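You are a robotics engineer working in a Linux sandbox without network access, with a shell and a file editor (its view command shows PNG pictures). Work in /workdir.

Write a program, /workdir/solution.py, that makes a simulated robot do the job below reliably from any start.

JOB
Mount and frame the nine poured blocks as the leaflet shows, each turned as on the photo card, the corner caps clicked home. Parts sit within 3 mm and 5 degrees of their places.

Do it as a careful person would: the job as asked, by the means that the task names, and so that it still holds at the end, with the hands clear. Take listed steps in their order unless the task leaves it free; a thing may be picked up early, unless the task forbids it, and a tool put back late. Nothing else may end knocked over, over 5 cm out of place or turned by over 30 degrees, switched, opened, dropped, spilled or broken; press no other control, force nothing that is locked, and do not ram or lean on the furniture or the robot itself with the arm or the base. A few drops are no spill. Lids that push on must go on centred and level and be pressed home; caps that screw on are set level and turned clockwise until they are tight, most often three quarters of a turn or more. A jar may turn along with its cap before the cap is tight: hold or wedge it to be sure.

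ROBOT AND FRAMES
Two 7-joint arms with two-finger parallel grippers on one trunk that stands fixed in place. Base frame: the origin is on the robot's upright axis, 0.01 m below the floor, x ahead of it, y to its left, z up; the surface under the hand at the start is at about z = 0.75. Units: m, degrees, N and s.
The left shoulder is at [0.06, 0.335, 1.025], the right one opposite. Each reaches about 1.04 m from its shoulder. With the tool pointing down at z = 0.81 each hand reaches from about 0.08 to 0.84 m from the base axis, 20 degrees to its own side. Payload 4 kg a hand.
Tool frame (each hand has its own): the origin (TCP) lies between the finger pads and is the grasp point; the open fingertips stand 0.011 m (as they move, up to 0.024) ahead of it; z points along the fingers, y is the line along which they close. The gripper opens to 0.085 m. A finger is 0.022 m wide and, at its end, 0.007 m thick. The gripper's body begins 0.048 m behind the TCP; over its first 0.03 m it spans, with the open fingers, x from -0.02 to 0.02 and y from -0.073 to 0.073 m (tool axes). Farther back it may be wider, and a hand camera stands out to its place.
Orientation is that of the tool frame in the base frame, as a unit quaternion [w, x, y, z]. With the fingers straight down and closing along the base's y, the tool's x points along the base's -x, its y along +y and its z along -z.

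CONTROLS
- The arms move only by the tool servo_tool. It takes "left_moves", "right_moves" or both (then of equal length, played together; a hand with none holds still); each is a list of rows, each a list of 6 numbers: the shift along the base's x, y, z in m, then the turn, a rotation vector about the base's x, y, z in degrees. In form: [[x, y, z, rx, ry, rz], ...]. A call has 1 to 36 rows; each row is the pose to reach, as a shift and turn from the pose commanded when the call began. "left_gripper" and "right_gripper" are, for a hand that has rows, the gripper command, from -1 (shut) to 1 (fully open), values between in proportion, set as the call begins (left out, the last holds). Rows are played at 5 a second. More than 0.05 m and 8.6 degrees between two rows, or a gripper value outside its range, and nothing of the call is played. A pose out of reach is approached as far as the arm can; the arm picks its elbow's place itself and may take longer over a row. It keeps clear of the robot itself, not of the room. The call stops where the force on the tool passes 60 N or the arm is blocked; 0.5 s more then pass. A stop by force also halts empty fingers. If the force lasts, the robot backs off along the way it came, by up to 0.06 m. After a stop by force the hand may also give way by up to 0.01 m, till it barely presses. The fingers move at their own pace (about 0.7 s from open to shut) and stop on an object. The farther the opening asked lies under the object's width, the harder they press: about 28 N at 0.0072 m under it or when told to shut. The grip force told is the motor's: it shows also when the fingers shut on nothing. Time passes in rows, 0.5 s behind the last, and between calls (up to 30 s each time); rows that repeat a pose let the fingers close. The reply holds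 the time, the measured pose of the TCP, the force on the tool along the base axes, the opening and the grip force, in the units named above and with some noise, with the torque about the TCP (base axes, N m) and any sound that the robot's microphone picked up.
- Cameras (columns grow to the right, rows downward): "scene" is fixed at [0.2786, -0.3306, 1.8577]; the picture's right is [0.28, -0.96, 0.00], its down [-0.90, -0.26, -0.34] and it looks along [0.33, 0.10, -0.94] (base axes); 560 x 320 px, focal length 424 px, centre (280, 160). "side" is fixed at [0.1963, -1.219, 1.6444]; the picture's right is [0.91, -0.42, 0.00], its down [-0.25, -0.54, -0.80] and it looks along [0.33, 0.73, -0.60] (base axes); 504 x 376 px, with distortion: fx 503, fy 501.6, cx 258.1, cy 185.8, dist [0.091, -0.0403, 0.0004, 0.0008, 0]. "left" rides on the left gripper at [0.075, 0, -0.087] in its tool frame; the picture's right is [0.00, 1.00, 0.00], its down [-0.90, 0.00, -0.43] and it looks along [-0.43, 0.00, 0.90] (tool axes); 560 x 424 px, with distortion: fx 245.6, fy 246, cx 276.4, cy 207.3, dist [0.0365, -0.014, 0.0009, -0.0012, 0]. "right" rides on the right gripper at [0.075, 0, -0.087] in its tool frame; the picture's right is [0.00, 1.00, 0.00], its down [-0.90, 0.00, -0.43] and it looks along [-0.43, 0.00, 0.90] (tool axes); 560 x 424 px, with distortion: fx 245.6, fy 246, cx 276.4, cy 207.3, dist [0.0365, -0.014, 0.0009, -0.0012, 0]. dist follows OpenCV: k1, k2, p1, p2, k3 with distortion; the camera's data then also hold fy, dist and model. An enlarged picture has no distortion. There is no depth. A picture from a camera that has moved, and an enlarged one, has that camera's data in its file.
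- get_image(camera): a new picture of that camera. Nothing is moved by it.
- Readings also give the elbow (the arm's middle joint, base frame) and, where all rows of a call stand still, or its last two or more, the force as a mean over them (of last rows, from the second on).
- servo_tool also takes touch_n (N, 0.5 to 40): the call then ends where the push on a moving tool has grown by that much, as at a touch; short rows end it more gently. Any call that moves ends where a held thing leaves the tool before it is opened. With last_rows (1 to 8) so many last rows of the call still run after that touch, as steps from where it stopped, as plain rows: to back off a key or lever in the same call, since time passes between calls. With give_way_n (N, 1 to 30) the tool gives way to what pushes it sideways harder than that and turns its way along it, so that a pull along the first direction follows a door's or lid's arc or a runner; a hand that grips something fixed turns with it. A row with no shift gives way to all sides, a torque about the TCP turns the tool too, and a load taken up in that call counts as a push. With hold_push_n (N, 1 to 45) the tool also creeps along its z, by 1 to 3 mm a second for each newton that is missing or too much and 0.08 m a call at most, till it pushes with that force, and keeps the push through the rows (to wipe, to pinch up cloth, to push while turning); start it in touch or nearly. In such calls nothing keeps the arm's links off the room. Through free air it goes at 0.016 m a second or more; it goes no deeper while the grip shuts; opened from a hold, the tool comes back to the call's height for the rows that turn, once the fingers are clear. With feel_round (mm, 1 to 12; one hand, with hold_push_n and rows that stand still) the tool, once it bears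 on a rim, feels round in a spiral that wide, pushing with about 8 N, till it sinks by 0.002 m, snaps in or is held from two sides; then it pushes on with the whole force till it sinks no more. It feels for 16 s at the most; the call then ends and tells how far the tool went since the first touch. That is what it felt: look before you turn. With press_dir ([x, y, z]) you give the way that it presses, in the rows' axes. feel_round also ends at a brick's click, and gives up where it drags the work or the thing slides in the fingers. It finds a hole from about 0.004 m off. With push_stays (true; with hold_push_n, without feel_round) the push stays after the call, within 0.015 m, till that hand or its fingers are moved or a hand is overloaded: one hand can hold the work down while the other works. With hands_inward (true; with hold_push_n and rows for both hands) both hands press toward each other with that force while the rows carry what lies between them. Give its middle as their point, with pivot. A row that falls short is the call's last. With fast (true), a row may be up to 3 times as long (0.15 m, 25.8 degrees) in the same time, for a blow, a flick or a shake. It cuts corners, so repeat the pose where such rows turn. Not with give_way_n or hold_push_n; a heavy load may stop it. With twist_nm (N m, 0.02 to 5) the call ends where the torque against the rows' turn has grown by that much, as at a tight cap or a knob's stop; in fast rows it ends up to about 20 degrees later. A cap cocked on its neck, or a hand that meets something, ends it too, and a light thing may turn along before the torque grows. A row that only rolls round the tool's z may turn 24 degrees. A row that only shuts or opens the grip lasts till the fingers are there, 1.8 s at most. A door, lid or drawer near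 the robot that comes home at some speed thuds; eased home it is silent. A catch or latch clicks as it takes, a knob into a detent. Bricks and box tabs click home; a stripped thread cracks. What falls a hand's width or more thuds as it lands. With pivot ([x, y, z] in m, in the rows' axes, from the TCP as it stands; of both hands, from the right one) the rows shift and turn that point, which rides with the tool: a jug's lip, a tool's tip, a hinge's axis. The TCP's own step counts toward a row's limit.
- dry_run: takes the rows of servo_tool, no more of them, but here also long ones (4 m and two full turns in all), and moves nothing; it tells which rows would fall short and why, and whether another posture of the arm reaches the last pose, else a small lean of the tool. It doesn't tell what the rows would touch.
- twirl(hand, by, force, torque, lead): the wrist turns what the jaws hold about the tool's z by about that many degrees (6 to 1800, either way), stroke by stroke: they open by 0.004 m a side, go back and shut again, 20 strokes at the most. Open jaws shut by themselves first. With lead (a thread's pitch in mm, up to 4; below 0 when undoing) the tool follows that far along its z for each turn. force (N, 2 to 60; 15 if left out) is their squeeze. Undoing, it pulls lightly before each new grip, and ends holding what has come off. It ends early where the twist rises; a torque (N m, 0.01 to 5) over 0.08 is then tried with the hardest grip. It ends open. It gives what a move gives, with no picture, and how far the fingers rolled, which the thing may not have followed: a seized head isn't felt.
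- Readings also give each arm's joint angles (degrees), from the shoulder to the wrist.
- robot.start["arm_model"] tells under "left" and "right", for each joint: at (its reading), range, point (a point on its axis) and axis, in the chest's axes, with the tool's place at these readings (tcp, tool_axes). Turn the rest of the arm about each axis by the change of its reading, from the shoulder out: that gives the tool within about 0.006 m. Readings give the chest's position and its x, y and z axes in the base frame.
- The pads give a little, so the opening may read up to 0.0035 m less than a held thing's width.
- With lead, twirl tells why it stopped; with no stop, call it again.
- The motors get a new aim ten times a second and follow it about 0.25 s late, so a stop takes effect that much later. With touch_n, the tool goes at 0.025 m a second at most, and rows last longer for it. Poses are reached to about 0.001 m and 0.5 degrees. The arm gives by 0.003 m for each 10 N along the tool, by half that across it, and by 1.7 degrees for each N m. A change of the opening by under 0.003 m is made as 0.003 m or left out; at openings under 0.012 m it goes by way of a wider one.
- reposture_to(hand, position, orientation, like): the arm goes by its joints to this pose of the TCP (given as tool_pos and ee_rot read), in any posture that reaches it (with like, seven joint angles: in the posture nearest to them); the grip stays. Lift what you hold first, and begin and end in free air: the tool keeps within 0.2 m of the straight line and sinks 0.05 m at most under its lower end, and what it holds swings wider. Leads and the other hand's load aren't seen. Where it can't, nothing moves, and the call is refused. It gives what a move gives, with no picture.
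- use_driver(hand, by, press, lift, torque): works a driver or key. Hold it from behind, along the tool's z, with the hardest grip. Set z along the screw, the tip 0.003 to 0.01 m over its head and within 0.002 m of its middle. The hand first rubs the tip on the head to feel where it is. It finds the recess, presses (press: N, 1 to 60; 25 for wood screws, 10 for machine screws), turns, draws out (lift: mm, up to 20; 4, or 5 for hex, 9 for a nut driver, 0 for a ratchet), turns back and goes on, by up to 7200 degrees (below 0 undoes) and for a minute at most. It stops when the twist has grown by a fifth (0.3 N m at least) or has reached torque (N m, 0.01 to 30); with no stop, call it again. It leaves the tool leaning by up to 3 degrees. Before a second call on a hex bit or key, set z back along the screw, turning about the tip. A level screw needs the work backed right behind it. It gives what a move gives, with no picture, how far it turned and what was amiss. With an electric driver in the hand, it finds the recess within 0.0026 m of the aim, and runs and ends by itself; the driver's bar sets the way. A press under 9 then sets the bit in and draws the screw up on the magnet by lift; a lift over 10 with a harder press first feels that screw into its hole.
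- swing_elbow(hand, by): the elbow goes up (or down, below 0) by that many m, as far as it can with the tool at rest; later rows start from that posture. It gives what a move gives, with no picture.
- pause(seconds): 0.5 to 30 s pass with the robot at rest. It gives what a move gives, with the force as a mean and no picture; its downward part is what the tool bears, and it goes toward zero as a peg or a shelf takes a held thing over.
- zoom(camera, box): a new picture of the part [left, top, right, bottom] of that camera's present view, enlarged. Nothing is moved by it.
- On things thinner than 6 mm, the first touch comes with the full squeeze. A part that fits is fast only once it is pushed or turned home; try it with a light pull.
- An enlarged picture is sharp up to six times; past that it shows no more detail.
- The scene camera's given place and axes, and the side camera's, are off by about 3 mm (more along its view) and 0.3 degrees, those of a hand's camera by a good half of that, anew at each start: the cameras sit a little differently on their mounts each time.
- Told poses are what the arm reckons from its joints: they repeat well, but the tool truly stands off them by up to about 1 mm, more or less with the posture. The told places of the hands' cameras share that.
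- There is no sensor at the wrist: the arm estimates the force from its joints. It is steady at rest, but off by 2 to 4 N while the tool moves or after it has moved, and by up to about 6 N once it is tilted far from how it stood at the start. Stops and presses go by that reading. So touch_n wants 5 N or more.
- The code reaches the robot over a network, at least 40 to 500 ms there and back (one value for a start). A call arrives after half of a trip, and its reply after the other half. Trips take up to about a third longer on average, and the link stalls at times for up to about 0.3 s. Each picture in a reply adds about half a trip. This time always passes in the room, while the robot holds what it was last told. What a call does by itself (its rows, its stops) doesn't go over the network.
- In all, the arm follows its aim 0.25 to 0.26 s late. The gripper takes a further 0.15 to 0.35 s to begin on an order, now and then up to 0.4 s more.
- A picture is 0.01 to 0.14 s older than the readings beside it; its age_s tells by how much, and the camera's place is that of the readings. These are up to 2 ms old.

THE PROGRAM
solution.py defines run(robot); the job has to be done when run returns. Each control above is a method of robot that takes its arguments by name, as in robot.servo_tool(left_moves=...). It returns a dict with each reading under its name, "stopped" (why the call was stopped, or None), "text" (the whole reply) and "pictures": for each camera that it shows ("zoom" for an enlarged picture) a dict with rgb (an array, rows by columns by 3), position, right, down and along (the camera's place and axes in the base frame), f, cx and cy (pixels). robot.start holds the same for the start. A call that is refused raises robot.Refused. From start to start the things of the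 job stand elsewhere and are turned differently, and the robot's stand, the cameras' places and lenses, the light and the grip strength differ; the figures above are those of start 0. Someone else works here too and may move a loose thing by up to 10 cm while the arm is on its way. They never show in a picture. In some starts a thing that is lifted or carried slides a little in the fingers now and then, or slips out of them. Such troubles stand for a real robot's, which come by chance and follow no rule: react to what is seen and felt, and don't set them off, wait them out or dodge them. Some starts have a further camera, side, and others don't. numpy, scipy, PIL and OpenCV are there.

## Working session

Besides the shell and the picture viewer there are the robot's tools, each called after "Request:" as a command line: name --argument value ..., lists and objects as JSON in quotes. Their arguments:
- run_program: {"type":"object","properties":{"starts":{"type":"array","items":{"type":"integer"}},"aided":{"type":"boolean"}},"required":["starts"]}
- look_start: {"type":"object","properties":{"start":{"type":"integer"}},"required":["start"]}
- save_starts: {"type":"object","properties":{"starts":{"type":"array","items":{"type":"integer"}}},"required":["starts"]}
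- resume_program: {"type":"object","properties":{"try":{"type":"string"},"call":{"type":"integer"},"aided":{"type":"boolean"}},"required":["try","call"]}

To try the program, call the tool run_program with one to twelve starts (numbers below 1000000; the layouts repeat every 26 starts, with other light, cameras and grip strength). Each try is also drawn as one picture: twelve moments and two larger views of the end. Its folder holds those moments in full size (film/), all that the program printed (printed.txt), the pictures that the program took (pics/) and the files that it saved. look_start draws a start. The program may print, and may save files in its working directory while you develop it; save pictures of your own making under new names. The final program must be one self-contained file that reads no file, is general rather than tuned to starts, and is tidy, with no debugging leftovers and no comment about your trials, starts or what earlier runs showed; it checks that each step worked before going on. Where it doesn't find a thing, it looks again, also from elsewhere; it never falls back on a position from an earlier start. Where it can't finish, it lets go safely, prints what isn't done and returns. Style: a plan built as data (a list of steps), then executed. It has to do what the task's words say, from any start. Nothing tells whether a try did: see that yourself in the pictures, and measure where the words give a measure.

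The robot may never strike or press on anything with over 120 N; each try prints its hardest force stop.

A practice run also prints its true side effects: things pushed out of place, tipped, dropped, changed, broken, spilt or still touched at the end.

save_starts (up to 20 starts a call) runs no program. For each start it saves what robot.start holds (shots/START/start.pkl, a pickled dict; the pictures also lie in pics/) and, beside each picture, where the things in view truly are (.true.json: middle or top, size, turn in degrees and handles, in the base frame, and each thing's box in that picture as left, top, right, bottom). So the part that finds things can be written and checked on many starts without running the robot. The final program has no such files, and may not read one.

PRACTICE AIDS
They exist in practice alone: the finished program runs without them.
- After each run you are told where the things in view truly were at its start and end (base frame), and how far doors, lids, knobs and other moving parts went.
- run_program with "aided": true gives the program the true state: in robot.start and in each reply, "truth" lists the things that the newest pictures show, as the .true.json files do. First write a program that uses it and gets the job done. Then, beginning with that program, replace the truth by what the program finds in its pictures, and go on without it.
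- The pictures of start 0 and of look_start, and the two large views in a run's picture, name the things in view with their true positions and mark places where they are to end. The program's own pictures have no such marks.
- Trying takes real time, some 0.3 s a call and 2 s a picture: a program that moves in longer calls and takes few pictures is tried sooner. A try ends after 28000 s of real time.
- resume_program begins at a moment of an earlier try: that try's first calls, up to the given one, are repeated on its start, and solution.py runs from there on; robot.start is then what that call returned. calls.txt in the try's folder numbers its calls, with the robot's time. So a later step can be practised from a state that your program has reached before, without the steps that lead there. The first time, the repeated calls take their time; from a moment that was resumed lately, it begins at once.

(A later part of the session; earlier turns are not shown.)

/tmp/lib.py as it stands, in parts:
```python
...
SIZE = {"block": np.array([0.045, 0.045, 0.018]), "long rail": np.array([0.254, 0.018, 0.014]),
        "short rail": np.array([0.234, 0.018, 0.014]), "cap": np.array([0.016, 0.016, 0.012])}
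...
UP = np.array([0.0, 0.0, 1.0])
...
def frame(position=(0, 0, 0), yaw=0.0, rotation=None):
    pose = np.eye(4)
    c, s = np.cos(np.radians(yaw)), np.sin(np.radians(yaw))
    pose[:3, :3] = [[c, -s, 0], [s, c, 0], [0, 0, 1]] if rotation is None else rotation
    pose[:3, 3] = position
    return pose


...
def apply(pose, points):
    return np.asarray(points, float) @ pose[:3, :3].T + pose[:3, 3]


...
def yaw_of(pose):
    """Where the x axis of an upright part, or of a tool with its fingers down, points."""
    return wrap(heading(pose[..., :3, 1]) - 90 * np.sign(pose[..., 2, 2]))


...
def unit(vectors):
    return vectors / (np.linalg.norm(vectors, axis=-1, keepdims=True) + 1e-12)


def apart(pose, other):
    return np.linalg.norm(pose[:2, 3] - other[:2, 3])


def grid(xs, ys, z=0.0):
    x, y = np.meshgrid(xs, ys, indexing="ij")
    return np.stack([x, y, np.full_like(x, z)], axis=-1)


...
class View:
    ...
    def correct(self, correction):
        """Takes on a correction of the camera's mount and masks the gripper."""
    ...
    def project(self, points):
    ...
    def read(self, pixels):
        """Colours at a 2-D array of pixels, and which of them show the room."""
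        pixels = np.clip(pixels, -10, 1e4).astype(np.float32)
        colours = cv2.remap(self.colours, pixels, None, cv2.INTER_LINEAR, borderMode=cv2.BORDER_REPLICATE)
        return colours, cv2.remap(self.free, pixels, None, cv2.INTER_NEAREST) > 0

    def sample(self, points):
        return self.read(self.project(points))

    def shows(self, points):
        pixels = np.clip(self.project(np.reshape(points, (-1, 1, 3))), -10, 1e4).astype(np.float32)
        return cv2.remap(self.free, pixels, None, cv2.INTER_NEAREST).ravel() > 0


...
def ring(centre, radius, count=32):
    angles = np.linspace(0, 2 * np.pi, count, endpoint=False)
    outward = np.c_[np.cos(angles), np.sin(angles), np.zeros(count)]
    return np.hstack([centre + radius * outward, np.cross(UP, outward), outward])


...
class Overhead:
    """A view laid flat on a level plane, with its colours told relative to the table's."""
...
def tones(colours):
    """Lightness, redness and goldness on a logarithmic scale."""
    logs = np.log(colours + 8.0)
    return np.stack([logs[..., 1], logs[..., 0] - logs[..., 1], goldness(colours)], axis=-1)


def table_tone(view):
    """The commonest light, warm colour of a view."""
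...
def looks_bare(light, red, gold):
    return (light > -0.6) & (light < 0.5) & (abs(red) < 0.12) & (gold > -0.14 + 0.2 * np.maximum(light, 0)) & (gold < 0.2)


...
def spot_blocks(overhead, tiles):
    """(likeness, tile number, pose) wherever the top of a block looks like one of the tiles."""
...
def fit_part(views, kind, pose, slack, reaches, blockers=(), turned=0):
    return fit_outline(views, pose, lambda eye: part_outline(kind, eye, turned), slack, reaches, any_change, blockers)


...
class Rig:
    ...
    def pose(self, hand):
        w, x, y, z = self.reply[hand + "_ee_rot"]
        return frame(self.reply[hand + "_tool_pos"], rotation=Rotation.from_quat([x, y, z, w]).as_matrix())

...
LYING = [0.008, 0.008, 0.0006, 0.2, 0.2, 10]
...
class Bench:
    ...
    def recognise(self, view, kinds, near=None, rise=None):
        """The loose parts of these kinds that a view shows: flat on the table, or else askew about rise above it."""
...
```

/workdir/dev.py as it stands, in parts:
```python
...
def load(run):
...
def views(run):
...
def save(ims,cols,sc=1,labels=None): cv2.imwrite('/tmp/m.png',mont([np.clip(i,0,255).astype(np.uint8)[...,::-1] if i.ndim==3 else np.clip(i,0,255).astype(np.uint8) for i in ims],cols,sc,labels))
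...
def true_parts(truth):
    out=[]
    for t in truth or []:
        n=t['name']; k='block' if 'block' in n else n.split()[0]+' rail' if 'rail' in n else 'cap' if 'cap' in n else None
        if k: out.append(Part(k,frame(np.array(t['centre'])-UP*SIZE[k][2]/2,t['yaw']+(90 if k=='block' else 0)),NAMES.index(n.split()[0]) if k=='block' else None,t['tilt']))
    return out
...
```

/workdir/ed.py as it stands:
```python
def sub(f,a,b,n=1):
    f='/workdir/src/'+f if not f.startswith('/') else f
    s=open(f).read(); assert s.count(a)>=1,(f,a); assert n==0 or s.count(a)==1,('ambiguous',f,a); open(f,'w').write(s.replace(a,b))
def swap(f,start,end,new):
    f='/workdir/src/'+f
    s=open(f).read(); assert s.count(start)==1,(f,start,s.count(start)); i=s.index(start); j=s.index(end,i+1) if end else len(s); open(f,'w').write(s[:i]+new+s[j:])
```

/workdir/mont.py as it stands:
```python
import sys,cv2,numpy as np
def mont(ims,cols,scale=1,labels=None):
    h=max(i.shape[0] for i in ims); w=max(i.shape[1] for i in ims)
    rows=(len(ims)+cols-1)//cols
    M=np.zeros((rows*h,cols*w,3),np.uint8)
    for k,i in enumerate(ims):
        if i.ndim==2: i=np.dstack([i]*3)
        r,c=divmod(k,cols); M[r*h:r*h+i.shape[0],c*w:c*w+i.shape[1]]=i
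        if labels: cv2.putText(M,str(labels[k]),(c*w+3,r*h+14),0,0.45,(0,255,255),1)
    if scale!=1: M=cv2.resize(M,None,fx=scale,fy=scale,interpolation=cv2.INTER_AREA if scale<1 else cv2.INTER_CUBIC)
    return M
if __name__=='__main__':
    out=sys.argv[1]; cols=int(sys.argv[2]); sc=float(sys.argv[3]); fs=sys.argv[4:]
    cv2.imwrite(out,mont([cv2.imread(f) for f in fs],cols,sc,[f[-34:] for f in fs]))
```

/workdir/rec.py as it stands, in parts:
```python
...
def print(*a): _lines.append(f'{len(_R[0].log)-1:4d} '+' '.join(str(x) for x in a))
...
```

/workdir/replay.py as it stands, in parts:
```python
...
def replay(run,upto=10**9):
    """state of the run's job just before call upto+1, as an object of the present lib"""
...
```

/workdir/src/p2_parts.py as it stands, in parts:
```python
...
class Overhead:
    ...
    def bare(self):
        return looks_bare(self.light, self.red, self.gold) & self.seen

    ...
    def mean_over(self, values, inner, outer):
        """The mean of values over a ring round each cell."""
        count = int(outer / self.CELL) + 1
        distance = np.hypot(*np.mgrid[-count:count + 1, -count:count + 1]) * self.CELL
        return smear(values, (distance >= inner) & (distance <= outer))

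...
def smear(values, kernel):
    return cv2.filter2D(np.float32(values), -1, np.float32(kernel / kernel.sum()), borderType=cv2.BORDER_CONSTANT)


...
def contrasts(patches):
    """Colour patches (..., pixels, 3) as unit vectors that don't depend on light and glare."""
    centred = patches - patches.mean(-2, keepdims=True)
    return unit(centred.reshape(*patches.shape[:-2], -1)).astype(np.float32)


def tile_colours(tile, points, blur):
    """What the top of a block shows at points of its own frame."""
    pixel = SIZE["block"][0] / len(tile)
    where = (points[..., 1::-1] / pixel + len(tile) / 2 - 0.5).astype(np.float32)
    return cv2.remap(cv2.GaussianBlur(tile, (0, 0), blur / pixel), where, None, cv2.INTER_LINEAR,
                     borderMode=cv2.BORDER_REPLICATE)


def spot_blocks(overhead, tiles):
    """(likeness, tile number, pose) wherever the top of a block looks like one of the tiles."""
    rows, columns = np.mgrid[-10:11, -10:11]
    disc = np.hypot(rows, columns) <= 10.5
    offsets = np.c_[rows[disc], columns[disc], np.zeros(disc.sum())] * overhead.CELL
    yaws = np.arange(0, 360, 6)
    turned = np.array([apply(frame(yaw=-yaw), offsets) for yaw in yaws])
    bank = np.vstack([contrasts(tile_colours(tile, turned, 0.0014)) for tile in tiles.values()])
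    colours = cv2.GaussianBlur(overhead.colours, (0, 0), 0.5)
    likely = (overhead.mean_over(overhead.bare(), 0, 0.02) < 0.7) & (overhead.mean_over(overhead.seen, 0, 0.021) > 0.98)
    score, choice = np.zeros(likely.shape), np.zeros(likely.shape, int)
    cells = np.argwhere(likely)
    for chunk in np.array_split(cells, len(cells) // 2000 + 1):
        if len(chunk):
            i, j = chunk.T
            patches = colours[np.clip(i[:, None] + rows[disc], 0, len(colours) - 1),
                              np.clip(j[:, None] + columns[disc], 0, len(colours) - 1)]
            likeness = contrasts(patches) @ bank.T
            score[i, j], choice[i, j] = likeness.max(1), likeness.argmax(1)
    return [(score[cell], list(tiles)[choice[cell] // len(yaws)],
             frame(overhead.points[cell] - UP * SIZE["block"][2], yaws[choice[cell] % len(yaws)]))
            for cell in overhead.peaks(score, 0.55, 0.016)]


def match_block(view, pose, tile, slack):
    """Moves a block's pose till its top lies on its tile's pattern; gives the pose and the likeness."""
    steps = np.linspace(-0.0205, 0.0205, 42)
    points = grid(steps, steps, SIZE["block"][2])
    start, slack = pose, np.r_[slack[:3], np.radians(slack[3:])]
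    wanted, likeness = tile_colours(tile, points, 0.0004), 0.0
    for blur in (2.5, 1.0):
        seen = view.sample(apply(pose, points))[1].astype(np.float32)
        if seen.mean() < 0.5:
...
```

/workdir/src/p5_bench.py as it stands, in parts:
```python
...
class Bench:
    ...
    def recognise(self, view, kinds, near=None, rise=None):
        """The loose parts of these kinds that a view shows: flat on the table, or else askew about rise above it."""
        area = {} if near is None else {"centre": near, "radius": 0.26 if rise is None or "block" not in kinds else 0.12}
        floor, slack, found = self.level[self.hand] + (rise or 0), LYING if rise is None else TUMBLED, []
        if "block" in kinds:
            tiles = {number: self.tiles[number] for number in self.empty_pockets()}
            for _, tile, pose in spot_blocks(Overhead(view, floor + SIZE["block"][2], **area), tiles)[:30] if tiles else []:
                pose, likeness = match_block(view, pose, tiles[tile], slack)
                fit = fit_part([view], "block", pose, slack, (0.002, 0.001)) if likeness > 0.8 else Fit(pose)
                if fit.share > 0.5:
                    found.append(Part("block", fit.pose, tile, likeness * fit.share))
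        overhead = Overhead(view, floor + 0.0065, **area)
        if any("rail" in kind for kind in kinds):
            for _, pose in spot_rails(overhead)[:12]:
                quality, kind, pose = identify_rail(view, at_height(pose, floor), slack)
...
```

```bash
cd /workdir && sed -n 261,500p src/p6_job.py; cat src/p7_run.py; cat rec.py; cat build.sh; cat replay.py; cat lg.sh
```

```text
            self.rig.lower(self.hand, depth, 7)
        self.check_grip()
        print("   down", sway, round(self.height_over(goal) * 1000, 1), self.rig.force(self.hand))  #D
        return self.height_over(goal) < SEATED[self.held.kind]

    def insert(self, seat):
        """Puts the held part into its seat; tells whether it went in."""
        kind, hand = self.held.kind, self.hand
        self.hover(seat)
        outward = unit(self.board[:3, :2] @ seat[:2, 3]) * ("rail" in kind)     # leaves room in the lap joints
        goal = shifted(self.board @ seat, 0.0003 * outward)
        target = goal @ inverse(self.in_hand)
        room = self.terrain().clearance(target, hand_points(SIZE[kind][1] + 0.003), self.table)
        if not reachable(hand, target, -0.006) or room < -0.001:
            raise Trouble("it sits badly in the fingers")
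        self.rig.move(hand, shifted(target, UP * (HOVER[kind] - seat[2, 3])), step=0.012)
        self.check_grip()
        if self.engage(goal):
            if self.sink(goal) or self.sink(goal, 0.0016):
                return True
            self.measure_held()
            if self.sink(goal):
                return True
        self.rig.glide(hand, shifted(target, UP * (ENTRY[kind] + 0.012)), step=0.004)
        self.check_grip()
        return False

    def sits(self, part, seat):
        """Whether a look shows the part in its seat."""
        goal = self.board @ seat
        fit = self.measure(part, goal, STILL, [0.003, 0.003, 0.003, 3, 3, 2])
        error = part.corners(pose=fit.pose) - part.corners(pose=goal)
        print("   sits", round(fit.share, 2), fit.count, (to_twist(inverse(goal) @ fit.pose) * 1000).round(1))  #D
        part.pose = fit.pose
        return fit.good(0.4) and abs(error[:, :2]).max() < 0.0025 and error[:, 2].max() < SEATED[part.kind] + 0.0015

    def reach_over_board(self, pose, opening):
        """Takes the hand over a pose in the board's frame and sights the board from there."""
        self.set_board(at_height(self.board, self.level[self.hand]))
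        self.travel(drawn_back(shifted(self.board @ pose, UP * 0.045)), opening)
        if not self.sight_board(pose[:3, 3] * [1, 1, 0] + UP * BOARD[2]):
            self.find_board()
            raise Trouble("the board isn't where it was")

    def easiest(self, poses, shift=(0, 0, 0)):
        """Takes the hand that is best placed for one of the tool poses and for its shift, and gives that pose."""
        moved = frame(shift) @ poses
        cost = np.array([strain(hand, poses) + strain(hand, moved) + 0.4 * (hand != self.hand) for hand in HANDS])
        cost[:, self.fixtures.clearance(poses, hand_points(0.05), self.table) < -0.02] = np.inf
        if not np.isfinite(cost.min()):
            raise Trouble("it is out of reach")
        hand, number = np.unravel_index(cost.argmin(), cost.shape)
        self.use(HANDS[hand])
        return poses[number]

    def press_home(self, cap):
        """Presses a cap down with the shut fingertips, harder and harder, till it snaps."""
        pose = inverse(self.board) @ self.easiest(poking_poses(apply(cap.pose, UP * SIZE["cap"])))
        hand, snaps = self.hand, self.rig.snaps
        self.reach_over_board(pose, 0.0)
        pose = self.board @ pose
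        self.rig.move(hand, shifted(pose, UP * 0.02), step=0.012)
        self.rig.glide(hand, shifted(pose, UP * 0.008), step=0.005, touch_n=8)
        self.rig.lower(hand, 0.013, 7)
        print("   cap top", round((self.tool() - pose)[2, 3] * 1000, 1), tool_numbers(hand, pose)[3:].round())  #D
        if not -0.003 < (self.tool() - pose)[2, 3] < 0.006:
            cap.seat, cap.quality = None, 0.0
            raise Trouble("it isn't on its pin")
        way = -UP - 0.2 * unit((pose[:3, 3] - SHOULDER[hand]) * [1, 1, 0])      # as the arm gives, this pushes straight down
        for _ in range(16):
            stopped = self.rig.move(hand, shifted(self.rig.aim[hand], 0.003 * way), step=0.0011)
            print("      press", ((self.tool() - pose)[:3, 3] * 1000).round(1), self.rig.force(hand))  #D
            if stopped or self.rig.snaps > snaps or self.rig.force(hand)[2] > 46 or apart(self.tool(), pose) > 0.005:
                break
        self.rig.move(hand, self.tool(), shifted(self.tool(), UP * 0.04), step=0.008, rest=1)
        cap.fast = self.rig.snaps > snaps
        if not cap.fast:
            raise Trouble("it didn't click")

    # -- making room

    def clear_away(self, parts, reserved):
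        """Lays parts aside, outside the reserved boxes."""
        for part in parts:
            (cost,), (openings,) = self.grasp_costs(part, [part.pose])
            hand, grasp = np.unravel_index(cost.argmin(), cost.shape)
            if np.isfinite(cost.min()):
                self.pick(part, Transfer(HANDS[hand], GRASPS[part.kind][grasp], openings[grasp]))
                self.let_go(reserved)
            else:
                part.quality = 0.0

    def drag(self, part):
        """Slides a part that can't be grasped to where it can, with the shut fingertips on its top."""
        size, lying = SIZE[part.kind], frame([*part.pose[:2, 3], self.table], yaw_of(part.pose))
        solid = self.terrain(*self.loose())
        roomy, footprint, options = solid.widened(0.02), apply(lying, underside(size, -0.003, 0.01)), []
        for turn, length in itertools.product(range(0, 360, 15), np.arange(0.03, 0.26, 0.015)):
            shift = length * frame(yaw=turn)[:3, 0]
            swept = footprint + np.linspace(0, 1, 20)[2:, None, None] * shift
            effort = strains(part.kind, [shifted(lying, shift)], 0.015).min()
            if effort < 3 and not solid.under(swept).any() and not roomy.under(swept[-1]).any():
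                in_way = [other for other in self.loose() if other is not part
                          and (other.covers(swept[4:], 0.012) or other.covers(swept[-1], 0.03))]
                options.append((effort + 20 * length + len(in_way), turn, length, shift, in_way))
        if not options:
            raise Trouble("it can't be taken")
        *_, shift, in_way = min(options)
        print("   drag", shift, [other.kind for other in in_way])  #D
        self.clear_away(in_way, [(shifted(lying, shift * k + UP * size / 2), size / 2) for k in np.linspace(0, 1, 15)])
        pose = inverse(part.pose) @ self.easiest(poking_poses(apply(part.pose, UP * size)), shift)
        self.travel(shifted(part.pose @ pose, UP * 0.045), 0.0)
        self.confirm(part)
        self.rig.move(self.hand, shifted(part.pose @ pose, UP * 0.006), step=0.005, touch_n=8)
        self.rig.lower(self.hand, 0.013, 7)
        part.pose, part.quality = shifted(lying, shift), 0.0
        self.stroke(shift, 0.006)
        self.rig.lift(self.hand, 0.05)

    def stroke(self, shift, depth):
        """Moves the hand along the table while its aim lies that deep under what it bears on."""
        self.rig.move(self.hand, shifted(self.rig.aim[self.hand], -UP * depth), step=0.003, rest=2)
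        self.rig.move(self.hand, shifted(self.rig.aim[self.hand], shift), step=0.004, rest=3, touch_n=25)
        print("   dragged", self.rig.force(self.hand))  #D
        self.rig.move(self.hand, self.tool(), step=0.003, rest=2)

    def slide_board(self, shift):
        """Slides the board along the table, by a block in its pocket or by the empty pocket."""
        inward = apply(inverse(self.board), [0, 0, 0])[0] > 0
        empty = (1 if inward else 7) in self.empty_pockets()
        if empty:
            point = POCKETS[1 if inward else 7] + [0.017 if inward else -0.017, 0, 0.0004]
            grasps = np.array([self.board @ finger_pose(point, 180 * inward, lean, 0.02) for lean in range(0, 25, 5)])
            stroke = shift + unit(shift) * (POCKET / 2 - 0.016)
        else:
            grasps = np.concatenate([part.pose @ GRASPS["block"] for part in self.parts
                                     if part.seat is not None and part.tile in (1, 4, 7)])
            stroke = shift + unit(shift) * 0.001
        ahead = apply(shifted(self.board, shift), underside(BOARD + [0.05, 0, 0]))
        self.clear_away([part for part in self.loose() if part.covers(ahead, 0.002)],
                        [(shifted(self.board, shift + UP * BOARD / 2), BOARD / 2 + [0.025, 0, 0])])
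        grasp = inverse(self.board) @ self.easiest(grasps, stroke)
        hand, opening = self.hand, 0.02 if empty else SIZE["block"][1] + 0.007
        self.reach_over_board(grasp, opening)
        self.rig.move(hand, shifted(self.board @ grasp, UP * 0.025), step=0.01)
        self.rig.move(hand, self.board @ grasp, step=0.002, rest=2, touch_n=7)
        if self.tool()[2, 3] - (self.board @ grasp)[2, 3] > 0.0015:
            raise Trouble("the fingers met something")
        if not empty:
            self.rig.rest(hand, 7, SIZE["block"][1] - 0.009)
        before = self.tool()
        self.stroke(stroke, 0.007 if empty else 0.003)
        self.set_board(shifted(self.board, (self.tool() - before)[:3, 3] * [1, 1, 0] - stroke + shift))
        self.rig.play(hand, [shifted(self.tool(), -unit(shift) * 0.001)] * 6, opening)
        self.rig.lift(hand, 0.06)
        if not self.sight_board(grasp[:3, 3] * [1, 1, 0] + UP * BOARD[2]):
            self.find_board()

    # -- the steps

    def get_ready(self, _step):
        for hand in HANDS:
            self.rig.unfold(hand)
        self.hand = HANDS[1]
        self.use(HANDS[0])

    def look_round(self, _step):
        self.find_board()
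        self.table = self.board[2, 3]
        self.level = dict.fromkeys(HANDS, self.table)
        self.find_card()
        self.survey()

    def tune_camera(self, step):
        try:
            self.calibrate_hand(step.hand)
        except Trouble:
            self.let_go()
            self.find_board()
            raise

    def measure_parts(self, _step):
        self.survey(0.02)

    def draw_board_in(self, _step):
        """Draws the board toward the robot just as far as is needed to reach all its seats."""
        def comfortable(board, spare):
            return all(strains(step.kind, [board @ seat for seat in seatings(step.kind, step.seat)], spare).min() < 3
                       for step in make_plan() if step.kind)

        for _ in range(4):
            if comfortable(self.board, 0.008):
                return
            inward = self.board[:3, 0] * -np.sign(self.board[0, 0])
            self.slide_board(next((inward * way for way in np.arange(0.01, 0.3, 0.005)
                                   if comfortable(shifted(self.board, inward * way), 0.018)), inward * 0.1))
        raise Trouble("the board stays out of reach")

    def choose(self, step):
        """The part to take next for a step, and how; those that lie askew or close by the board go first."""
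        for remedy in (self.seek, self.drag, self.drag, None):
            options = [(*self.route(part, step.seat), part) for part in self.find(step.kind, step.tile)]
            cost, transfer, part = min(options, key=lambda o: o[0] + 100 * o[2].flat + 50 * apart(o[2].pose, self.board))
            print("  route", round(cost, 1), transfer.hand, tool_numbers(transfer.hand, part.pose @ transfer.grasp).round(3), round(transfer.opening, 3), "stop" if transfer.seat is None else "seat")  #D
            if np.isfinite(cost):
                return part, transfer
            if remedy:
                remedy(part)
        raise Trouble("it can't be taken")

    def mount(self, step):
        """Brings a part to its seat, taking it anew on the way where one grasp can't do it."""
        for _ in range(8):
            if self.mounted(step.seat):
                return
            self.draw_board_in(step)
            overturned = [part for part in self.find(step.kind, step.tile) if part.turned]
            if overturned:
                self.turn_cap(overturned[0])
                continue
            part, transfer = self.choose(step)
            self.pick(part, transfer)
            if transfer.seat is None:
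                self.set_down(transfer.stop)
                continue
            snaps = self.rig.snaps
            if not any(self.insert(transfer.seat) for _ in range(3)):
                raise Trouble("it doesn't go in")
            self.release()
            if part.kind != "cap" and not self.sits(part, transfer.seat):
                part.quality = 0.0
                raise Trouble("it doesn't sit right")
            part.seat, part.fast = transfer.seat, self.rig.snaps > snaps
            self.set_board(self.board)
        raise Trouble("no grasp brings it to its seat")

    def fit_cap(self, step):
        self.mount(step)
        if not self.mounted(step.seat).fast:
            self.press_home(self.mounted(step.seat))
# ---------------------------------------------------------------- the plan

@dataclass
class Step:
    name: str
    action: str
    hand: str = None
    kind: str = None
    tile: int = None
    seat: np.ndarray = None     # in the board's frame
    tries: int = 4


def make_plan():
    """The leaflet's steps: the blocks row by row, the long rails, the short rails, the caps."""
    def mount(name, kind, position, yaw=0, tile=None):
        return Step(name, "fit_cap" if kind == "cap" else "mount", kind=kind, tile=tile, seat=frame(position, yaw), tries=16)

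    rows, columns = ("top", "middle", "bottom"), ("left", "middle", "right")
    plan = [Step("unfold the arms", "get_ready"), Step("find the board, the card and the parts", "look_round")]
    plan += [Step(f"calibrate the {hand} camera", "tune_camera", hand) for hand in HANDS[::-1]]
    plan += [Step("measure where the parts lie", "measure_parts"), Step("bring the board within reach", "draw_board_in")]
    plan += [mount(f"{rows[tile // 3]} {columns[tile % 3]} block", "block", pocket, tile=tile)
             for tile, pocket in enumerate(POCKETS)]
    plan += [mount(f"{columns[1 - side]} rail", "long rail", [0, side * PIN_Y, BOARD[2]]) for side in (1, -1)]
    plan += [mount(f"{rows[1 - end]} rail", "short rail", [end * PIN_X, 0, BOARD[2]], 90) for end in (1, -1)]
    plan += [mount(f"{rows[2 * (k // 2)]} {columns[2 * (k % 2)]} cap", "cap", pin + UP * (BOARD[2] + SIZE["long rail"][2]))
             for k, pin in enumerate(PINS)]
    return plan


def carry_out(job, step, refused):
    """Tries a step till it works; tells whether it did."""
    for _ in range(step.tries):
        try:
            job.let_go()
            print(step.name, job.rig.reply["time_s"])  #D
            getattr(job, step.action)(step)
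            return True
        except (Trouble, refused) as trouble:
            print(f"{step.name}: {trouble}")
    return False


def run(robot):
    job, plan = Job(robot), make_plan()
    while plan and carry_out(job, plan[0], robot.Refused):
        plan.pop(0)
    for action in (job.let_go, job.park):
        try:
            action()
        except (Trouble, robot.Refused) as trouble:
            print(f"while clearing the hands: {trouble}")
    print("Not done: " + "; ".join(step.name for step in plan) if plan else "The picture is mounted and framed.")


import pickle as _pk, builtins as _bi, traceback as _tb
np.set_printoptions(legacy='1.25',suppress=True,linewidth=200)
_lines=[]; _R=[None]
def print(*a): _lines.append(f'{len(_R[0].log)-1:4d} '+' '.join(str(x) for x in a))
class _Rec:
    def __init__(s, r): s._r=r; s.start=r.start; s.Refused=r.Refused; s.log=[('start',{},s._strip(r.start))]
    def _strip(s, o):
        o=dict(o); o['pictures']={k:{a:(b if a!='rgb' else None) for a,b in v.items()} for k,v in o.get('pictures',{}).items()}; return o
    def __getattr__(s, n):
        def f(**k):
            if len(s.log)>_LIMIT: raise KeyboardInterrupt
            try: o=getattr(s._r,n)(**k)
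            except s.Refused as e:
                s.log.append((n,k,str(e))); print('REFUSED',n,e); raise
            s.log.append((n,k,s._strip(o)))
            if n not in('zoom','get_image'):
                x={a:b for a,b in o.items() if not a.startswith(('left_','right_','chest','text','time','truth','pictures','stopped','right joints','left joints'))}
                if o['stopped'] and 'as much as was asked' not in o['stopped']: x['stopped']=o['stopped']
                if x: print('   !!',x)
            return o
        return f
_LIMIT=1500
_run=run
_ready=Job.get_ready
def _seed(self,step):
    T=self.rig.robot.start.get('truth') or []
    B=[t for t in T if 'board' in t['name']]
    if B and self.rig.robot.start['time_s']>1:
        b=frame(B[0]['centre'],B[0]['yaw']+90)@frame([-0.0115,0,-0.018])
        for st in make_plan():
            for t in T:
                if st.kind and st.kind.split()[-1] in t['name'] and np.linalg.norm(apply(b@st.seat,UP*SIZE[st.kind]/2)-t['centre'])<.005:
                    self.parts.append(Part(st.kind,b@st.seat,st.tile,1.0,seat=st.seat))
        for h in HANDS:
            if self.rig.pose(h)[2,3]<1: self.rig.lift(h,.15,.03)
    _ready(self,step)
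Job.get_ready=_seed
def run(robot):
    r=_R[0]=_Rec(robot)
    try: _run(r)
    except BaseException: print('CRASH: '+_tb.format_exc()[-700:])
    finally:
        _pk.dump(r.log,open('rec.pkl','wb')); open('log.txt','w').write('\n'.join(_lines)+'\n')
        _bi.print('\n'.join(l for l in _lines if l[5]!=' ' and (':' in l or 'framed' in l))[-900:])
#!/bin/bash
cd /workdir
if [ "$1" = final ]; then cat src/p*.py | grep -v '#D$' > solution.py; else cat src/p*.py rec.py > solution.py; fi
python3 -B -c "import solution"
from dev import *
import types,builtins
class Done(BaseException): pass
class Fake:
    class Refused(Exception): pass
    def __init__(s,run,upto):
        s.log=load(run); s.k=0; s.upto=upto; s.start=s.full(s.log[0][2])
    def full(s,o): o=dict(o); o['pictures']={k:fill(p) for k,p in o['pictures'].items()}; return o
    def __getattr__(s,n):
        def f(**k):
            if s.k>=s.upto or s.k+1>=len(s.log): raise Done
            s.k+=1; m,a,o=s.log[s.k]; assert m==n,(s.k,m,n)
            if isinstance(o,str): raise s.Refused(o)
            return s.full(o)
        return f
def replay(run,upto=10**9):
    """state of the run's job just before call upto+1, as an object of the present lib"""
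    cache=f'/tmp/rp_{os.path.basename(run)}_{upto}.pkl'
    if not os.path.exists(cache):
        m=types.ModuleType('old'); sys.modules['old']=m; exec(compile(open(run+'/solution.py').read(),'old','exec'),m.__dict__)
        m.print=lambda *a:None
        jobs=[]; init=m.Job.__init__
        def keep(self,r): jobs.append(self); init(self,r)
        m.Job.__init__=keep
        try: m._run(Fake(run,upto))
        except Done: pass
        j=jobs[0]; j.rig.robot=None
        for o in [j,j.rig,j.fixtures]+j.parts+([j.held] if j.held else []): o.__class__=getattr(lib,type(o).__name__)
        pickle.dump(j,open(cache,'wb'))
    j=pickle.load(open(cache,'rb')); j.rig.robot=Fake(run,10**9); j.rig.robot.k=upto
    np.set_printoptions(precision=4,suppress=True,linewidth=200,legacy='1.25')
    return j
def plot(j,but=None):
    h=j.terrain(but).heights
    im=cv2.applyColorMap(np.uint8(np.clip(np.sqrt(h/0.3),0,1)*255),cv2.COLORMAP_TURBO)[::-1,::-1,::-1]
    return cv2.resize(im,None,fx=.5,fy=.5,interpolation=cv2.INTER_AREA)
#!/bin/bash
awk -v a=$2 -v b=$3 '$1>=a && $1<=b' runs/$1/log.txt | grep -v -E "  measure|  exact|${4:-XXXX}" | cut -c1-150 | head -${5:-90}
```

```bash
cd /workdir && cat dev.py exp2.py show.py; ls runs | tail -8; ./lg.sh 016_start0 0 130 XXXX 70
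```

```text
import pickle,glob,json,cv2,numpy as np,os,sys,re
from mont import mont
np.set_printoptions(precision=3,suppress=True,linewidth=200)
def source(): return ''.join(open(f).read() for f in sorted(glob.glob('/workdir/src/p*.py')))
open('/tmp/lib.py','w').write(source()); sys.path.insert(0,'/tmp'); sys.dont_write_bytecode=True
import lib
from lib import *
def load(run):
    log=pickle.load(open(run+'/rec.pkl','rb'))
    files=sorted((f for f in glob.glob(run+'/pics/*.png') if not os.path.basename(f).startswith('000_')),key=lambda f:int(os.path.basename(f).split('_')[0]))
    k=0
    for n,a,o in log:
        if isinstance(o,str): continue
        for c,p in o['pictures'].items():
            if n=='start': p['file']=f'{run}/pics/000_{c}.png'
            else: p['file']=files[k] if k<len(files) else None; k+=1
    return log
def fill(p):
    p=dict(p); p['rgb']=cv2.imread(p['file'])[...,::-1].copy(); return p
def views(run):
    out=[];st=None
    for i,(n,a,o) in enumerate(load(run)):
        if isinstance(o,str): continue
        if 'left_tool_pos' in o: st=o
        if n in('zoom','get_image') and a['camera'] in HANDS:
            h=a['camera']; w,x,y,z=st[h+'_ee_rot']
            v=View(fill(list(o['pictures'].values())[0]),frame(st[h+'_tool_pos'],rotation=Rotation.from_quat([x,y,z,w]).as_matrix()),st[h+'_width'],np.eye(4))
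            v.hand=h; v.truth=o.get('truth'); v.call=i; out.append(v)
    return out
def save(ims,cols,sc=1,labels=None): cv2.imwrite('/tmp/m.png',mont([np.clip(i,0,255).astype(np.uint8)[...,::-1] if i.ndim==3 else np.clip(i,0,255).astype(np.uint8) for i in ims],cols,sc,labels))
NAMES=['purple','pink','red','blue','white','orange','teal','green','yellow']
def true_parts(truth):
    out=[]
    for t in truth or []:
        n=t['name']; k='block' if 'block' in n else n.split()[0]+' rail' if 'rail' in n else 'cap' if 'cap' in n else None
        if k: out.append(Part(k,frame(np.array(t['centre'])-UP*SIZE[k][2]/2,t['yaw']+(90 if k=='block' else 0)),NAMES.index(n.split()[0]) if k=='block' else None,t['tilt']))
    return out
def draw(v,pose,rows,col=(0,255,0),sc=1,im=None):
    im=cv2.resize(v.rgb,None,fx=sc,fy=sc,interpolation=cv2.INTER_CUBIC) if im is None else im
    P=apply(pose,rows[:,:3])
    for p in (v.project(P[v.shows(P)])+.5)*sc-.5: cv2.circle(im,tuple(int(round(x*16)) for x in p),16,col,-1,cv2.LINE_AA,4)
    return im
def overlay(v,pose,outline,contrast=any_change,blockers=(),sc=2,reach=.001):
    im=cv2.resize(v.rgb,None,fx=sc,fy=sc,interpolation=cv2.INTER_CUBIC)
    r=seek_edges(v,pose,outline(apply(inverse(pose),v.eye)),reach,contrast,blockers)
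    if r is None: return im
    _,pts,pix,nor,w,s=r; P=v.project(apply(pose,pts)); e=((P-pix)*nor).sum(1)
    for p,ee,ww,ss in zip((P+.5)*sc-.5,e,w,s):
        col=(0,0,255) if ww<=.15 else (0,255,0) if abs(ee)<2.5*max(.45,.00012*ss) else (255,0,0)
        cv2.circle(im,tuple(int(round(x*16)) for x in p),20,col,-1,cv2.LINE_AA,4)
    return im

def _exp(robot):
    job, plan = Job(robot), make_plan()
    for st in plan[:5]: carry_out(job, st, robot.Refused)
    for k in range(14):
        try:
            job.let_go()
            caps=job.find('cap',None); cap=min(caps,key=lambda c:apart(c.pose,job.tool() if k else frame([.57,.3,0])))
            print('cap:',cap.pose[:2,3].round(3),cap.turned,round(cap.quality,2),[(t['centre'],t['tilt']) for t in robot.log[-1][2]['truth'] if 'cap' in t['name']])
            if cap.turned:
                if k<4 and cap.turned==1:
                    cap.pose=cap.pose@frame(yaw=180); keep=job.confirm; job.confirm=lambda p:None
                    try: job.turn_cap(cap)
                    finally: job.confirm=keep
                else: job.turn_cap(cap)
            else:
                job.use(job.nearer_hand(cap.pose[:3,3]))
                job.travel(shifted(cap.pose@grasp_pose('cap',bearing(job.hand,cap.pose[:3,3])-yaw_of(cap.pose),5),UP*.045),.032); job.confirm(cap)
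                print('upright: knock it over')
                cap.turned=2; keep=job.confirm; job.confirm=lambda p:None
                try: job.turn_cap(cap)
                finally: job.confirm=keep
        except Trouble as e: print('trouble:',e)
_run=_exp
from dev import *
import sys
run=sys.argv[1]; calls=[int(c) for c in sys.argv[2:]]
log=load(run); ims=[];lab=[]
for c in calls:
    for k,p in log[c][2]['pictures'].items(): ims.append(cv2.resize(fill(p)['rgb'],(560,424),interpolation=cv2.INTER_AREA)); lab.append(str(c))
save(ims,min(3,len(ims)),1 if len(ims)<5 else 0.8,lab)
012_start9
013_start9
014_start9
015_start36
015_start37
015_start39
016_start0
016_start14
   0 unfold the arms 0.0
   3 find the board, the card and the parts 18.3
  27 calibrate the left camera 90.0
  42 calibrate the right camera 127.4
  58 measure where the parts lie 170.5
  79 cap: [0.567 0.303] 0 0.78 [([0.568, 0.303, 0.756], 0), ([0.767, 0.293, 0.756], 0)]
  81       hole 0.47 0.804
  81    confirm 0 0.95 53 [ 0.3 -0.5  0.2 -0.4 -0.4  1.1]
  81 upright: knock it over
  85    grip 0.0161 25.9 [-0.2 -0.   0.5  6.3 -3.   1. ]
  85 trouble: there is no room to turn it
  88    held 1.0 28 [ 1.8 -0.8 -0.5 -0.8 -1.4  0.1]
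  92 cap: [0.6   0.276] 2 0.78 [([0.6, 0.274, 0.756], 0), ([0.767, 0.293, 0.756], 0)]
  94       hole 0.214 0.819
  94    confirm 0 0.86 48 [-1.6 -0.8 -0.6 -0.   0.1  0.3]
  94 trouble: it lies another way round
  94 cap: [0.601 0.274] 0 0.78 [([0.6, 0.274, 0.756], 0), ([0.767, 0.293, 0.756], 0)]
  96       hole 0.178 1.01
  96    confirm 0 0.95 53 [-0.1  1.5  0.3 -0.5  0.3  0.4]
  96 upright: knock it over
 100    grip 0.0161 24.8 [-0.1  0.3  0.1 -2.2 -3.8 -2.2]
 100 trouble: there is no room to turn it
 103    held 0.93 26 [-0.2 -1.5 -0.4 -1.2  0.4  0.2]
 107 cap: [0.6   0.275] 2 0.78 [([0.599, 0.275, 0.756], 0), ([0.767, 0.293, 0.756], 0)]
 109       hole 0.228 0.895
 109    confirm 0 0.82 46 [ 0.1  0.1 -0.5 -0.   0.2  1.1]
 109 trouble: it lies another way round
 109 cap: [0.6   0.275] 0 0.78 [([0.599, 0.275, 0.756], 0), ([0.767, 0.293, 0.756], 0)]
 111       hole 0.168 1.007
 111    confirm 0 0.95 53 [-0.   1.4  0.3 -0.5  0.4  0.4]
 111 upright: knock it over
 115    grip 0.0161 25.0 [ 0.1 -0.1  0.   3.1 -0.2  2. ]
 115 trouble: there is no room to turn it
 118    held 1.0 28 [ 0.  -0.2 -1.6 -7.4 -3.1  0.1]
 122 cap: [0.6   0.274] 2 0.78 [([0.6, 0.274, 0.756], 0), ([0.767, 0.293, 0.756], 0)]
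 124       hole 0.204 0.874
 124    confirm 0 0.88 49 [ 0.  -1.1 -0.6  0.   0.1  0.6]
 124 trouble: it lies another way round
 124 cap: [0.601 0.274] 0 0.78 [([0.6, 0.274, 0.756], 0), ([0.767, 0.293, 0.756], 0)]
 126       hole 0.158 1.026
 126    confirm 0 0.95 53 [-0.   1.3  0.3 -0.6  0.3  0.9]
 126 upright: knock it over
 130    grip 0.0161 24.7 [-0.3  0.1  0.5 -1.3 -1.6  3.9]
 130 trouble: there is no room to turn it
```

```bash
cd /workdir && cat > t5.py <<'E'
from replay import *
j=replay('runs/016_start0',79)
for p in j.parts: print(p.kind,p.tile,p.pose[:2,3].round(3),round(p.quality,2))
V=[v for v in views('runs/016_start0') if 58<v.call<80]
for v in V:
    v.correct(j.rig.correction[v.hand]); j.hand=v.hand
    tiles=dict(enumerate(j.tiles))
    c=spot_blocks(Overhead(v,j.table+.018),tiles)
    print(v.call,len(c),[(i,round(s,2),t) for i,(s,t,p) in enumerate(c) if np.linalg.norm(p[:2,3]-[.434,-.349])<.02],
      [(p.kind,p.tile,round(p.quality,2),p.pose[:2,3].round(3)) for p in j.recognise(v,SIZE) if p.tile==8 or np.linalg.norm(p.pose[:2,3]-[.434,-.349])<.04])
E
python3 t5.py 2>&1 | head -40
```

```text
short rail None [0.801 0.17 ] 0.91
block 4 [ 0.693 -0.442] 0.9
block 6 [ 0.568 -0.446] 0.84
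block 5 [ 0.737 -0.143] 0.84
block 7 [ 0.782 -0.242] 0.83
cap None [0.597 0.196] 0.79
cap None [0.567 0.303] 0.78
cap None [0.539 0.246] 0.78
cap None [0.767 0.294] 0.77
block 0 [ 0.611 -0.53 ] 0.94
block 3 [ 0.795 -0.428] 0.86
short rail None [0.672 0.053] 0.79
block 1 [ 0.773 -0.561] 0.9
long rail None [0.64  0.012] 0.81
long rail None [0.698 0.101] 0.81
block 2 [ 0.475 -0.535] 0.71
60 140 [] []
62 108 [] []
64 83 [(64, 0.75, 8)] []
66 89 [(66, 0.72, 8)] []
73 119 [] []
75 119 [] []
77 97 [] []
79 75 [] []
```

```bash
cd /workdir && ls runs && cat > t6.py <<'E'
from replay import *
import time
out=[]
for run in ['runs/016_start0','runs/016_start14','runs/015_start36','runs/015_start37','runs/015_start39']:
    L=open(run+'/log.txt').read().split('\n')
    a=[int(l.split()[0]) for l in L if 'measure where' in l][0]
    b=min(int(l.split()[0]) for l in L if l.strip() and l.split()[0].isdigit() and int(l.split()[0])>a+10)
    j=replay(run,b)
    V=[v for v in views(run) if a<v.call<=b]
    for v in V:
        v.correct(j.rig.correction[v.hand]); j.hand=v.hand
        tiles=dict(enumerate(j.tiles)); o=Overhead(v,j.table+.018)
        c=spot_blocks(o,tiles)
        T=[p for p in true_parts(v.truth) if p.kind=='block']
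        st=np.linspace(-.02,.02,15)
        for s,t,p in c:
            ok=any(q.tile==t and apart(q.pose,p)<.008 for q in T)
            col=v.sample(apply(p,grid(st,st,.018)))[0].reshape(-1,3)
            rim=v.sample(apply(p,ring(UP*0.0,.045)[None,:,:3]))[0].reshape(-1,3)
            out.append((run,v.call,t,s,ok,col.mean(0),col.std(0),tiles[t].reshape(-1,3).mean(0),tiles[t].reshape(-1,3).std(0),table_tone(v),looks_bare(*(tones(col)-table_tone(v)).T).mean()))
pickle.dump(out,open('/tmp/cands.pkl','wb'))
E
time python3 t6.py 2>&1 | head -40
cat > t7.py <<'E'
from dev import *
out=pickle.load(open('/tmp/cands.pkl','rb'))
import collections
G=collections.defaultdict(list)
for o in out: G[o[:2]].append(o)
def chroma(c): l=np.log(c+8); return l-l.mean()
def f0(o): return o[3]
def f1(o): return o[3]-0.5*np.linalg.norm(chroma(o[5])-chroma(o[7]))
def f2(o): return o[3]-0.5*np.linalg.norm(chroma(o[5])-chroma(o[7]))-0.3*o[10]
def f3(o): return o[3]-1.0*np.linalg.norm(unit(o[5])-unit(o[7]))
def f4(o): return o[3]-2.0*np.linalg.norm(unit(o[5])-unit(o[7]))
for f in (f0,f1,f2,f3,f4):
    R=[];Rt=[]
    for g in G.values():
        g=sorted(g,key=f,reverse=True)
        for i,o in enumerate(g):
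            if o[4]: R.append(i); Rt.append(sum(q[2]==o[2] for q in g[:i]))
    print(len(R),sorted(R)[-15:],sorted(Rt)[-15:])
for t in range(9): print(t,np.percentile([o[3] for o in out if o[4] and o[2]==t],[0,50]),np.percentile([np.linalg.norm(unit(o[5])-unit(o[7])) for o in out if o[4] and o[2]==t],[50,100]),np.percentile([o[10] for o in out if o[4] and o[2]==t],[50,100]))
E
python3 t7.py
```

```text
003_start9
004_start9
005_start9
006_start0
006_start11
006_start13
006_start15
006_start19
006_start22
006_start23
006_start4
006_start5
006_start7
007_start9
008_start9
009_start9
010_start7
010_start9
011_start9
012_start9
013_start9
014_start9
015_start36
015_start37
015_start39
016_start0
016_start14
145 [5, 5, 5, 5, 6, 6, 6, 6, 6, 6, 7, 7, 14, 27, 64] [0, 0, 0, 0, 0, 0, 0, 0, 0, 0, 0, 0, 0, 1, 55]
145 [5, 5, 5, 5, 5, 6, 6, 6, 6, 6, 7, 7, 8, 52, 66] [0, 0, 0, 0, 0, 0, 0, 0, 0, 0, 0, 0, 0, 1, 2]
145 [5, 5, 5, 5, 5, 6, 6, 6, 6, 6, 7, 7, 19, 39, 106] [0, 0, 0, 0, 0, 0, 0, 0, 0, 0, 0, 0, 0, 1, 2]
145 [5, 5, 5, 5, 5, 6, 6, 6, 6, 6, 7, 7, 7, 11, 24] [0, 0, 0, 0, 0, 0, 0, 0, 0, 0, 0, 0, 0, 0, 2]
145 [5, 6, 6, 6, 6, 6, 6, 6, 7, 7, 7, 8, 9, 20, 27] [0, 0, 0, 0, 0, 0, 0, 0, 0, 0, 0, 0, 0, 1, 2]
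0 [0.936 0.968] [0.034 0.09 ] [0. 0.]
1 [0.897 0.978] [0.026 0.056] [0. 0.]
2 [0.853 0.958] [0.034 0.244] [0.004 0.018]
3 [0.927 0.949] [0.035 0.069] [0. 0.]
4 [0.799 0.863] [0.015 0.043] [0. 0.]
5 [0.849 0.951] [0.03  0.101] [0.031 0.111]
6 [0.695 0.97 ] [0.037 0.225] [0. 0.]
7 [0.945 0.965] [0.034 0.187] [0.009 0.027]
8 [0.747 0.941] [0.039 0.296] [0.036 0.627]
real	6m43.564s
user	7m49.489s
sys	0m2.020s
```

```bash
cd /workdir && cat ed.py t4.py && python3 - <<'E'
from ed import *
f='src/p2_parts.py'
swap(f,'def spot_blocks(','def match_block(','''def spot_blocks(overhead, tiles):
    """(tile number, pose) for the places that look most like each of the tiles."""
    rows, columns = np.mgrid[-10:11, -10:11]
    disc = np.hypot(rows, columns) <= 10.5
    offsets = np.c_[rows[disc], columns[disc], np.zeros(disc.sum())] * overhead.CELL
    yaws = np.arange(0, 360, 6)
    turned = np.array([apply(frame(yaw=-yaw), offsets) for yaw in yaws])
    bank = np.vstack([contrasts(tile_colours(tile, turned, 0.0014)) for tile in tiles.values()])
    colours = cv2.GaussianBlur(overhead.colours, (0, 0), 0.5)
    likely = (overhead.mean_over(overhead.bare(), 0, 0.02) < 0.85) & (overhead.mean_over(overhead.seen, 0, 0.021) > 0.98)
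    score, choice = np.zeros(likely.shape), np.zeros(likely.shape, int)
    cells = np.argwhere(likely)
    for first in range(0, len(cells), 2000):
        i, j = cells[first:first + 2000].T
        patches = colours[np.clip(i[:, None] + rows[disc], 0, len(colours) - 1),
                          np.clip(j[:, None] + columns[disc], 0, len(colours) - 1)]
        likeness = contrasts(patches) @ bank.T
        score[i, j], choice[i, j] = likeness.max(1), likeness.argmax(1)
    peaks, tints, found = overhead.peaks(score, 0.55, 0.016), unit(smear(colours, disc)), []
    for index, (number, tile) in enumerate(tiles.items()):
        rating = score - np.linalg.norm(tints - unit(tile.mean((0, 1))), axis=-1)
        best = sorted((cell for cell in peaks if choice[cell] // len(yaws) == index), key=lambda cell: -rating[cell])
        found += [(number, frame(overhead.points[cell] - UP * SIZE["block"][2], yaws[choice[cell] % len(yaws)]))
                  for cell in best[:4]]
    return found


''')
sub('src/p5_bench.py','for _, tile, pose in spot_blocks(Overhead(view, floor + SIZE["block"][2], **area), tiles)[:30] if tiles else []:','for tile, pose in spot_blocks(Overhead(view, floor + SIZE["block"][2], **area), tiles) if tiles else []:')
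E
sed -i 's/\[(i,round(s,2),t) for i,(s,t,p) in enumerate(c)/[(i,t) for i,(t,p) in enumerate(c)/' t5.py; time python3 t5.py 2>&1 | tail -8; grep -n "def match_block" src/p2_parts.py
```

```text
def sub(f,a,b,n=1):
    f='/workdir/src/'+f if not f.startswith('/') else f
    s=open(f).read(); assert s.count(a)>=1,(f,a); assert n==0 or s.count(a)==1,('ambiguous',f,a); open(f,'w').write(s.replace(a,b))
def swap(f,start,end,new):
    f='/workdir/src/'+f
    s=open(f).read(); assert s.count(start)==1,(f,start,s.count(start)); i=s.index(start); j=s.index(end,i+1) if end else len(s); open(f,'w').write(s[:i]+new+s[j:])
from dev import *
ims=[]
for run in sys.argv[1:]:
    L=open(run+'/log.txt').read().split('\n'); step='';calls=[]
    for l in L:
        if len(l)>5 and l[5]!=' ': step=l
        if 'confirm' in l and 'cap' in step: calls.append(int(l[:4]))
    for v in views(run):
        if v.call in calls:
            z=[t for t in load(run)[0][2]['truth'] if 'board' in t['name']][0]['foot_top_z'][0]
            d=v.pose[:3,:3]@np.r_[v.normalised([[280,212]])[0],1]; p=v.eye+d*(z+.006-v.eye[2])/d[2]
            F=[fit_part([v],'cap',frame(p-UP*.006),[.004,.004,.0005,.2,.2,1],(.004,.002,.001),turned=t) for t in (0,2)]
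            print(run[-2:],v.call,[round(f.share,2) for f in F],end=''); shows_hole(v,F[1].pose)
            ims.append(overlay(v,F[0].pose,lambda e:part_outline('cap',e),sc=1)[110:310,180:380])
save(ims,7)
long rail None [0.64  0.012] 0.81
long rail None [0.698 0.101] 0.81
block 2 [ 0.475 -0.535] 0.71
Traceback (most recent call last):
  File "/workdir/t5.py", line 9, in <module>
    print(v.call,len(c),[(i,t) for i,(t,p) in enumerate(c) if np.linalg.norm(p[:2,3]-[.434,-.349])<.02],
                                     ^^^^^
ValueError: too many values to unpack (expected 2)
94:def match_block(view, pose, tile, slack):Traceback (most recent call last):
  File "<stdin>", line 3, in <module>
  File "/workdir/ed.py", line 6, in swap
    s=open(f).read(); assert s.count(start)==1,(f,start,s.count(start)); i=s.index(start); j=s.index(end,i+1) if end else len(s); open(f,'w').write(s[:i]+new+s[j:])
      ~~~~^^^
FileNotFoundError: [Errno 2] No such file or directory: '/workdir/src/src/p2_parts.py'

real	0m1.949s
user	0m2.917s
sys	0m0.178s
```

```bash
cd /workdir && python3 - <<'E'
from ed import *
f='p2_parts.py'
swap(f,'def spot_blocks(','def match_block(','''def spot_blocks(overhead, tiles):
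    """(tile number, pose) for the places that look most like each of the tiles."""
    rows, columns = np.mgrid[-10:11, -10:11]
    disc = np.hypot(rows, columns) <= 10.5
    offsets = np.c_[rows[disc], columns[disc], np.zeros(disc.sum())] * overhead.CELL
    yaws = np.arange(0, 360, 6)
    turned = np.array([apply(frame(yaw=-yaw), offsets) for yaw in yaws])
    bank = np.vstack([contrasts(tile_colours(tile, turned, 0.0014)) for tile in tiles.values()])
    colours = cv2.GaussianBlur(overhead.colours, (0, 0), 0.5)
    likely = (overhead.mean_over(overhead.bare(), 0, 0.02) < 0.85) & (overhead.mean_over(overhead.seen, 0, 0.021) > 0.98)
    score, choice = np.zeros(likely.shape), np.zeros(likely.shape, int)
    cells = np.argwhere(likely)
    for first in range(0, len(cells), 2000):
        i, j = cells[first:first + 2000].T
        patches = colours[np.clip(i[:, None] + rows[disc], 0, len(colours) - 1),
                          np.clip(j[:, None] + columns[disc], 0, len(colours) - 1)]
        likeness = contrasts(patches) @ bank.T
        score[i, j], choice[i, j] = likeness.max(1), likeness.argmax(1)
    peaks, tints, found = overhead.peaks(score, 0.55, 0.016), unit(smear(colours, disc)), []
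    for index, (number, tile) in enumerate(tiles.items()):
        rating = score - np.linalg.norm(tints - unit(tile.mean((0, 1))), axis=-1)
        best = sorted((cell for cell in peaks if choice[cell] // len(yaws) == index), key=lambda cell: -rating[cell])
        found += [(number, frame(overhead.points[cell] - UP * SIZE["block"][2], yaws[choice[cell] % len(yaws)]))
                  for cell in best[:4]]
    return found


''')
sub('p5_bench.py','for _, tile, pose in spot_blocks(Overhead(view, floor + SIZE["block"][2], **area), tiles)[:30] if tiles else []:','for tile, pose in spot_blocks(Overhead(view, floor + SIZE["block"][2], **area), tiles) if tiles else []:')
E
time python3 t5.py 2>&1 | tail -8
```

```text
60 27 [] []
62 24 [] []
64 13 [(9, 8)] [('block', 8, 0.7, array([ 0.433, -0.349]))]
66 16 [(12, 8)] []
73 17 [] []
75 20 [] []
77 13 [] []
79 18 [] []
real	0m27.164s
user	0m38.326s
sys	0m0.645s
```

```bash
cd /workdir && cat > t5.py <<'E'
from replay import *
j=replay('runs/016_start0',79)
V=[v for v in views('runs/016_start0') if v.call<80]
ims=[]
for v in V:
    if not v.shows(np.array([[.433,-.349,j.table+.018]]))[0]: continue
    v.correct(j.rig.correction[v.hand]); j.hand=v.hand
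    tiles=dict(enumerate(j.tiles))
    c=spot_blocks(Overhead(v,j.table+.018,np.array([.433,-.349]),.1),tiles)
    for t,p in c:
        if np.linalg.norm(p[:2,3]-[.434,-.349])<.02:
            pose,l=match_block(v,p,tiles[t],LYING); f=fit_part([v],'block',pose,LYING,(.002,.001))
            print(v.call,t,round(l,2),f.share,f.count,pose[:2,3],yaw_of(pose))
    x,y=v.project(np.array([.433,-.349,j.table+.018])).astype(int)
    ims.append(cv2.resize(cv2.getRectSubPix(v.rgb,(90,90),(float(x),float(y))),(270,270),interpolation=cv2.INTER_CUBIC))
ims.append(cv2.resize(j.tiles[8],(270,270)))
save(ims,4)
E
python3 t5.py 2>&1 | tail
```

```text
5 8 0.89 0.7913043478260869 91 [ 0.4336 -0.3484] -76.33459810111013
16 8 0.9 0.7887323943661971 112 [ 0.4338 -0.3479] -76.42820438580135
18 8 0.37 0.4859154929577465 69 [ 0.4372 -0.365 ] -120.13865415338344
38 8 0.92 0.8169014084507042 116 [ 0.4337 -0.3477] -76.3973089341744
50 8 0.93 0.9576271186440678 113 [ 0.4342 -0.347 ] -76.43843266004497
54 8 0.91 0.7345132743362832 83 [ 0.4338 -0.3481] -76.42035592032363
58 8 0.93 0.8529411764705882 116 [ 0.4342 -0.3479] -76.42429411128774
64 8 0.9 0.823943661971831 117 [ 0.4337 -0.348 ] -76.42147788606806
66 8 0.36 0.4084507042253521 58 [ 0.4374 -0.364 ] -121.40237158824745
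```

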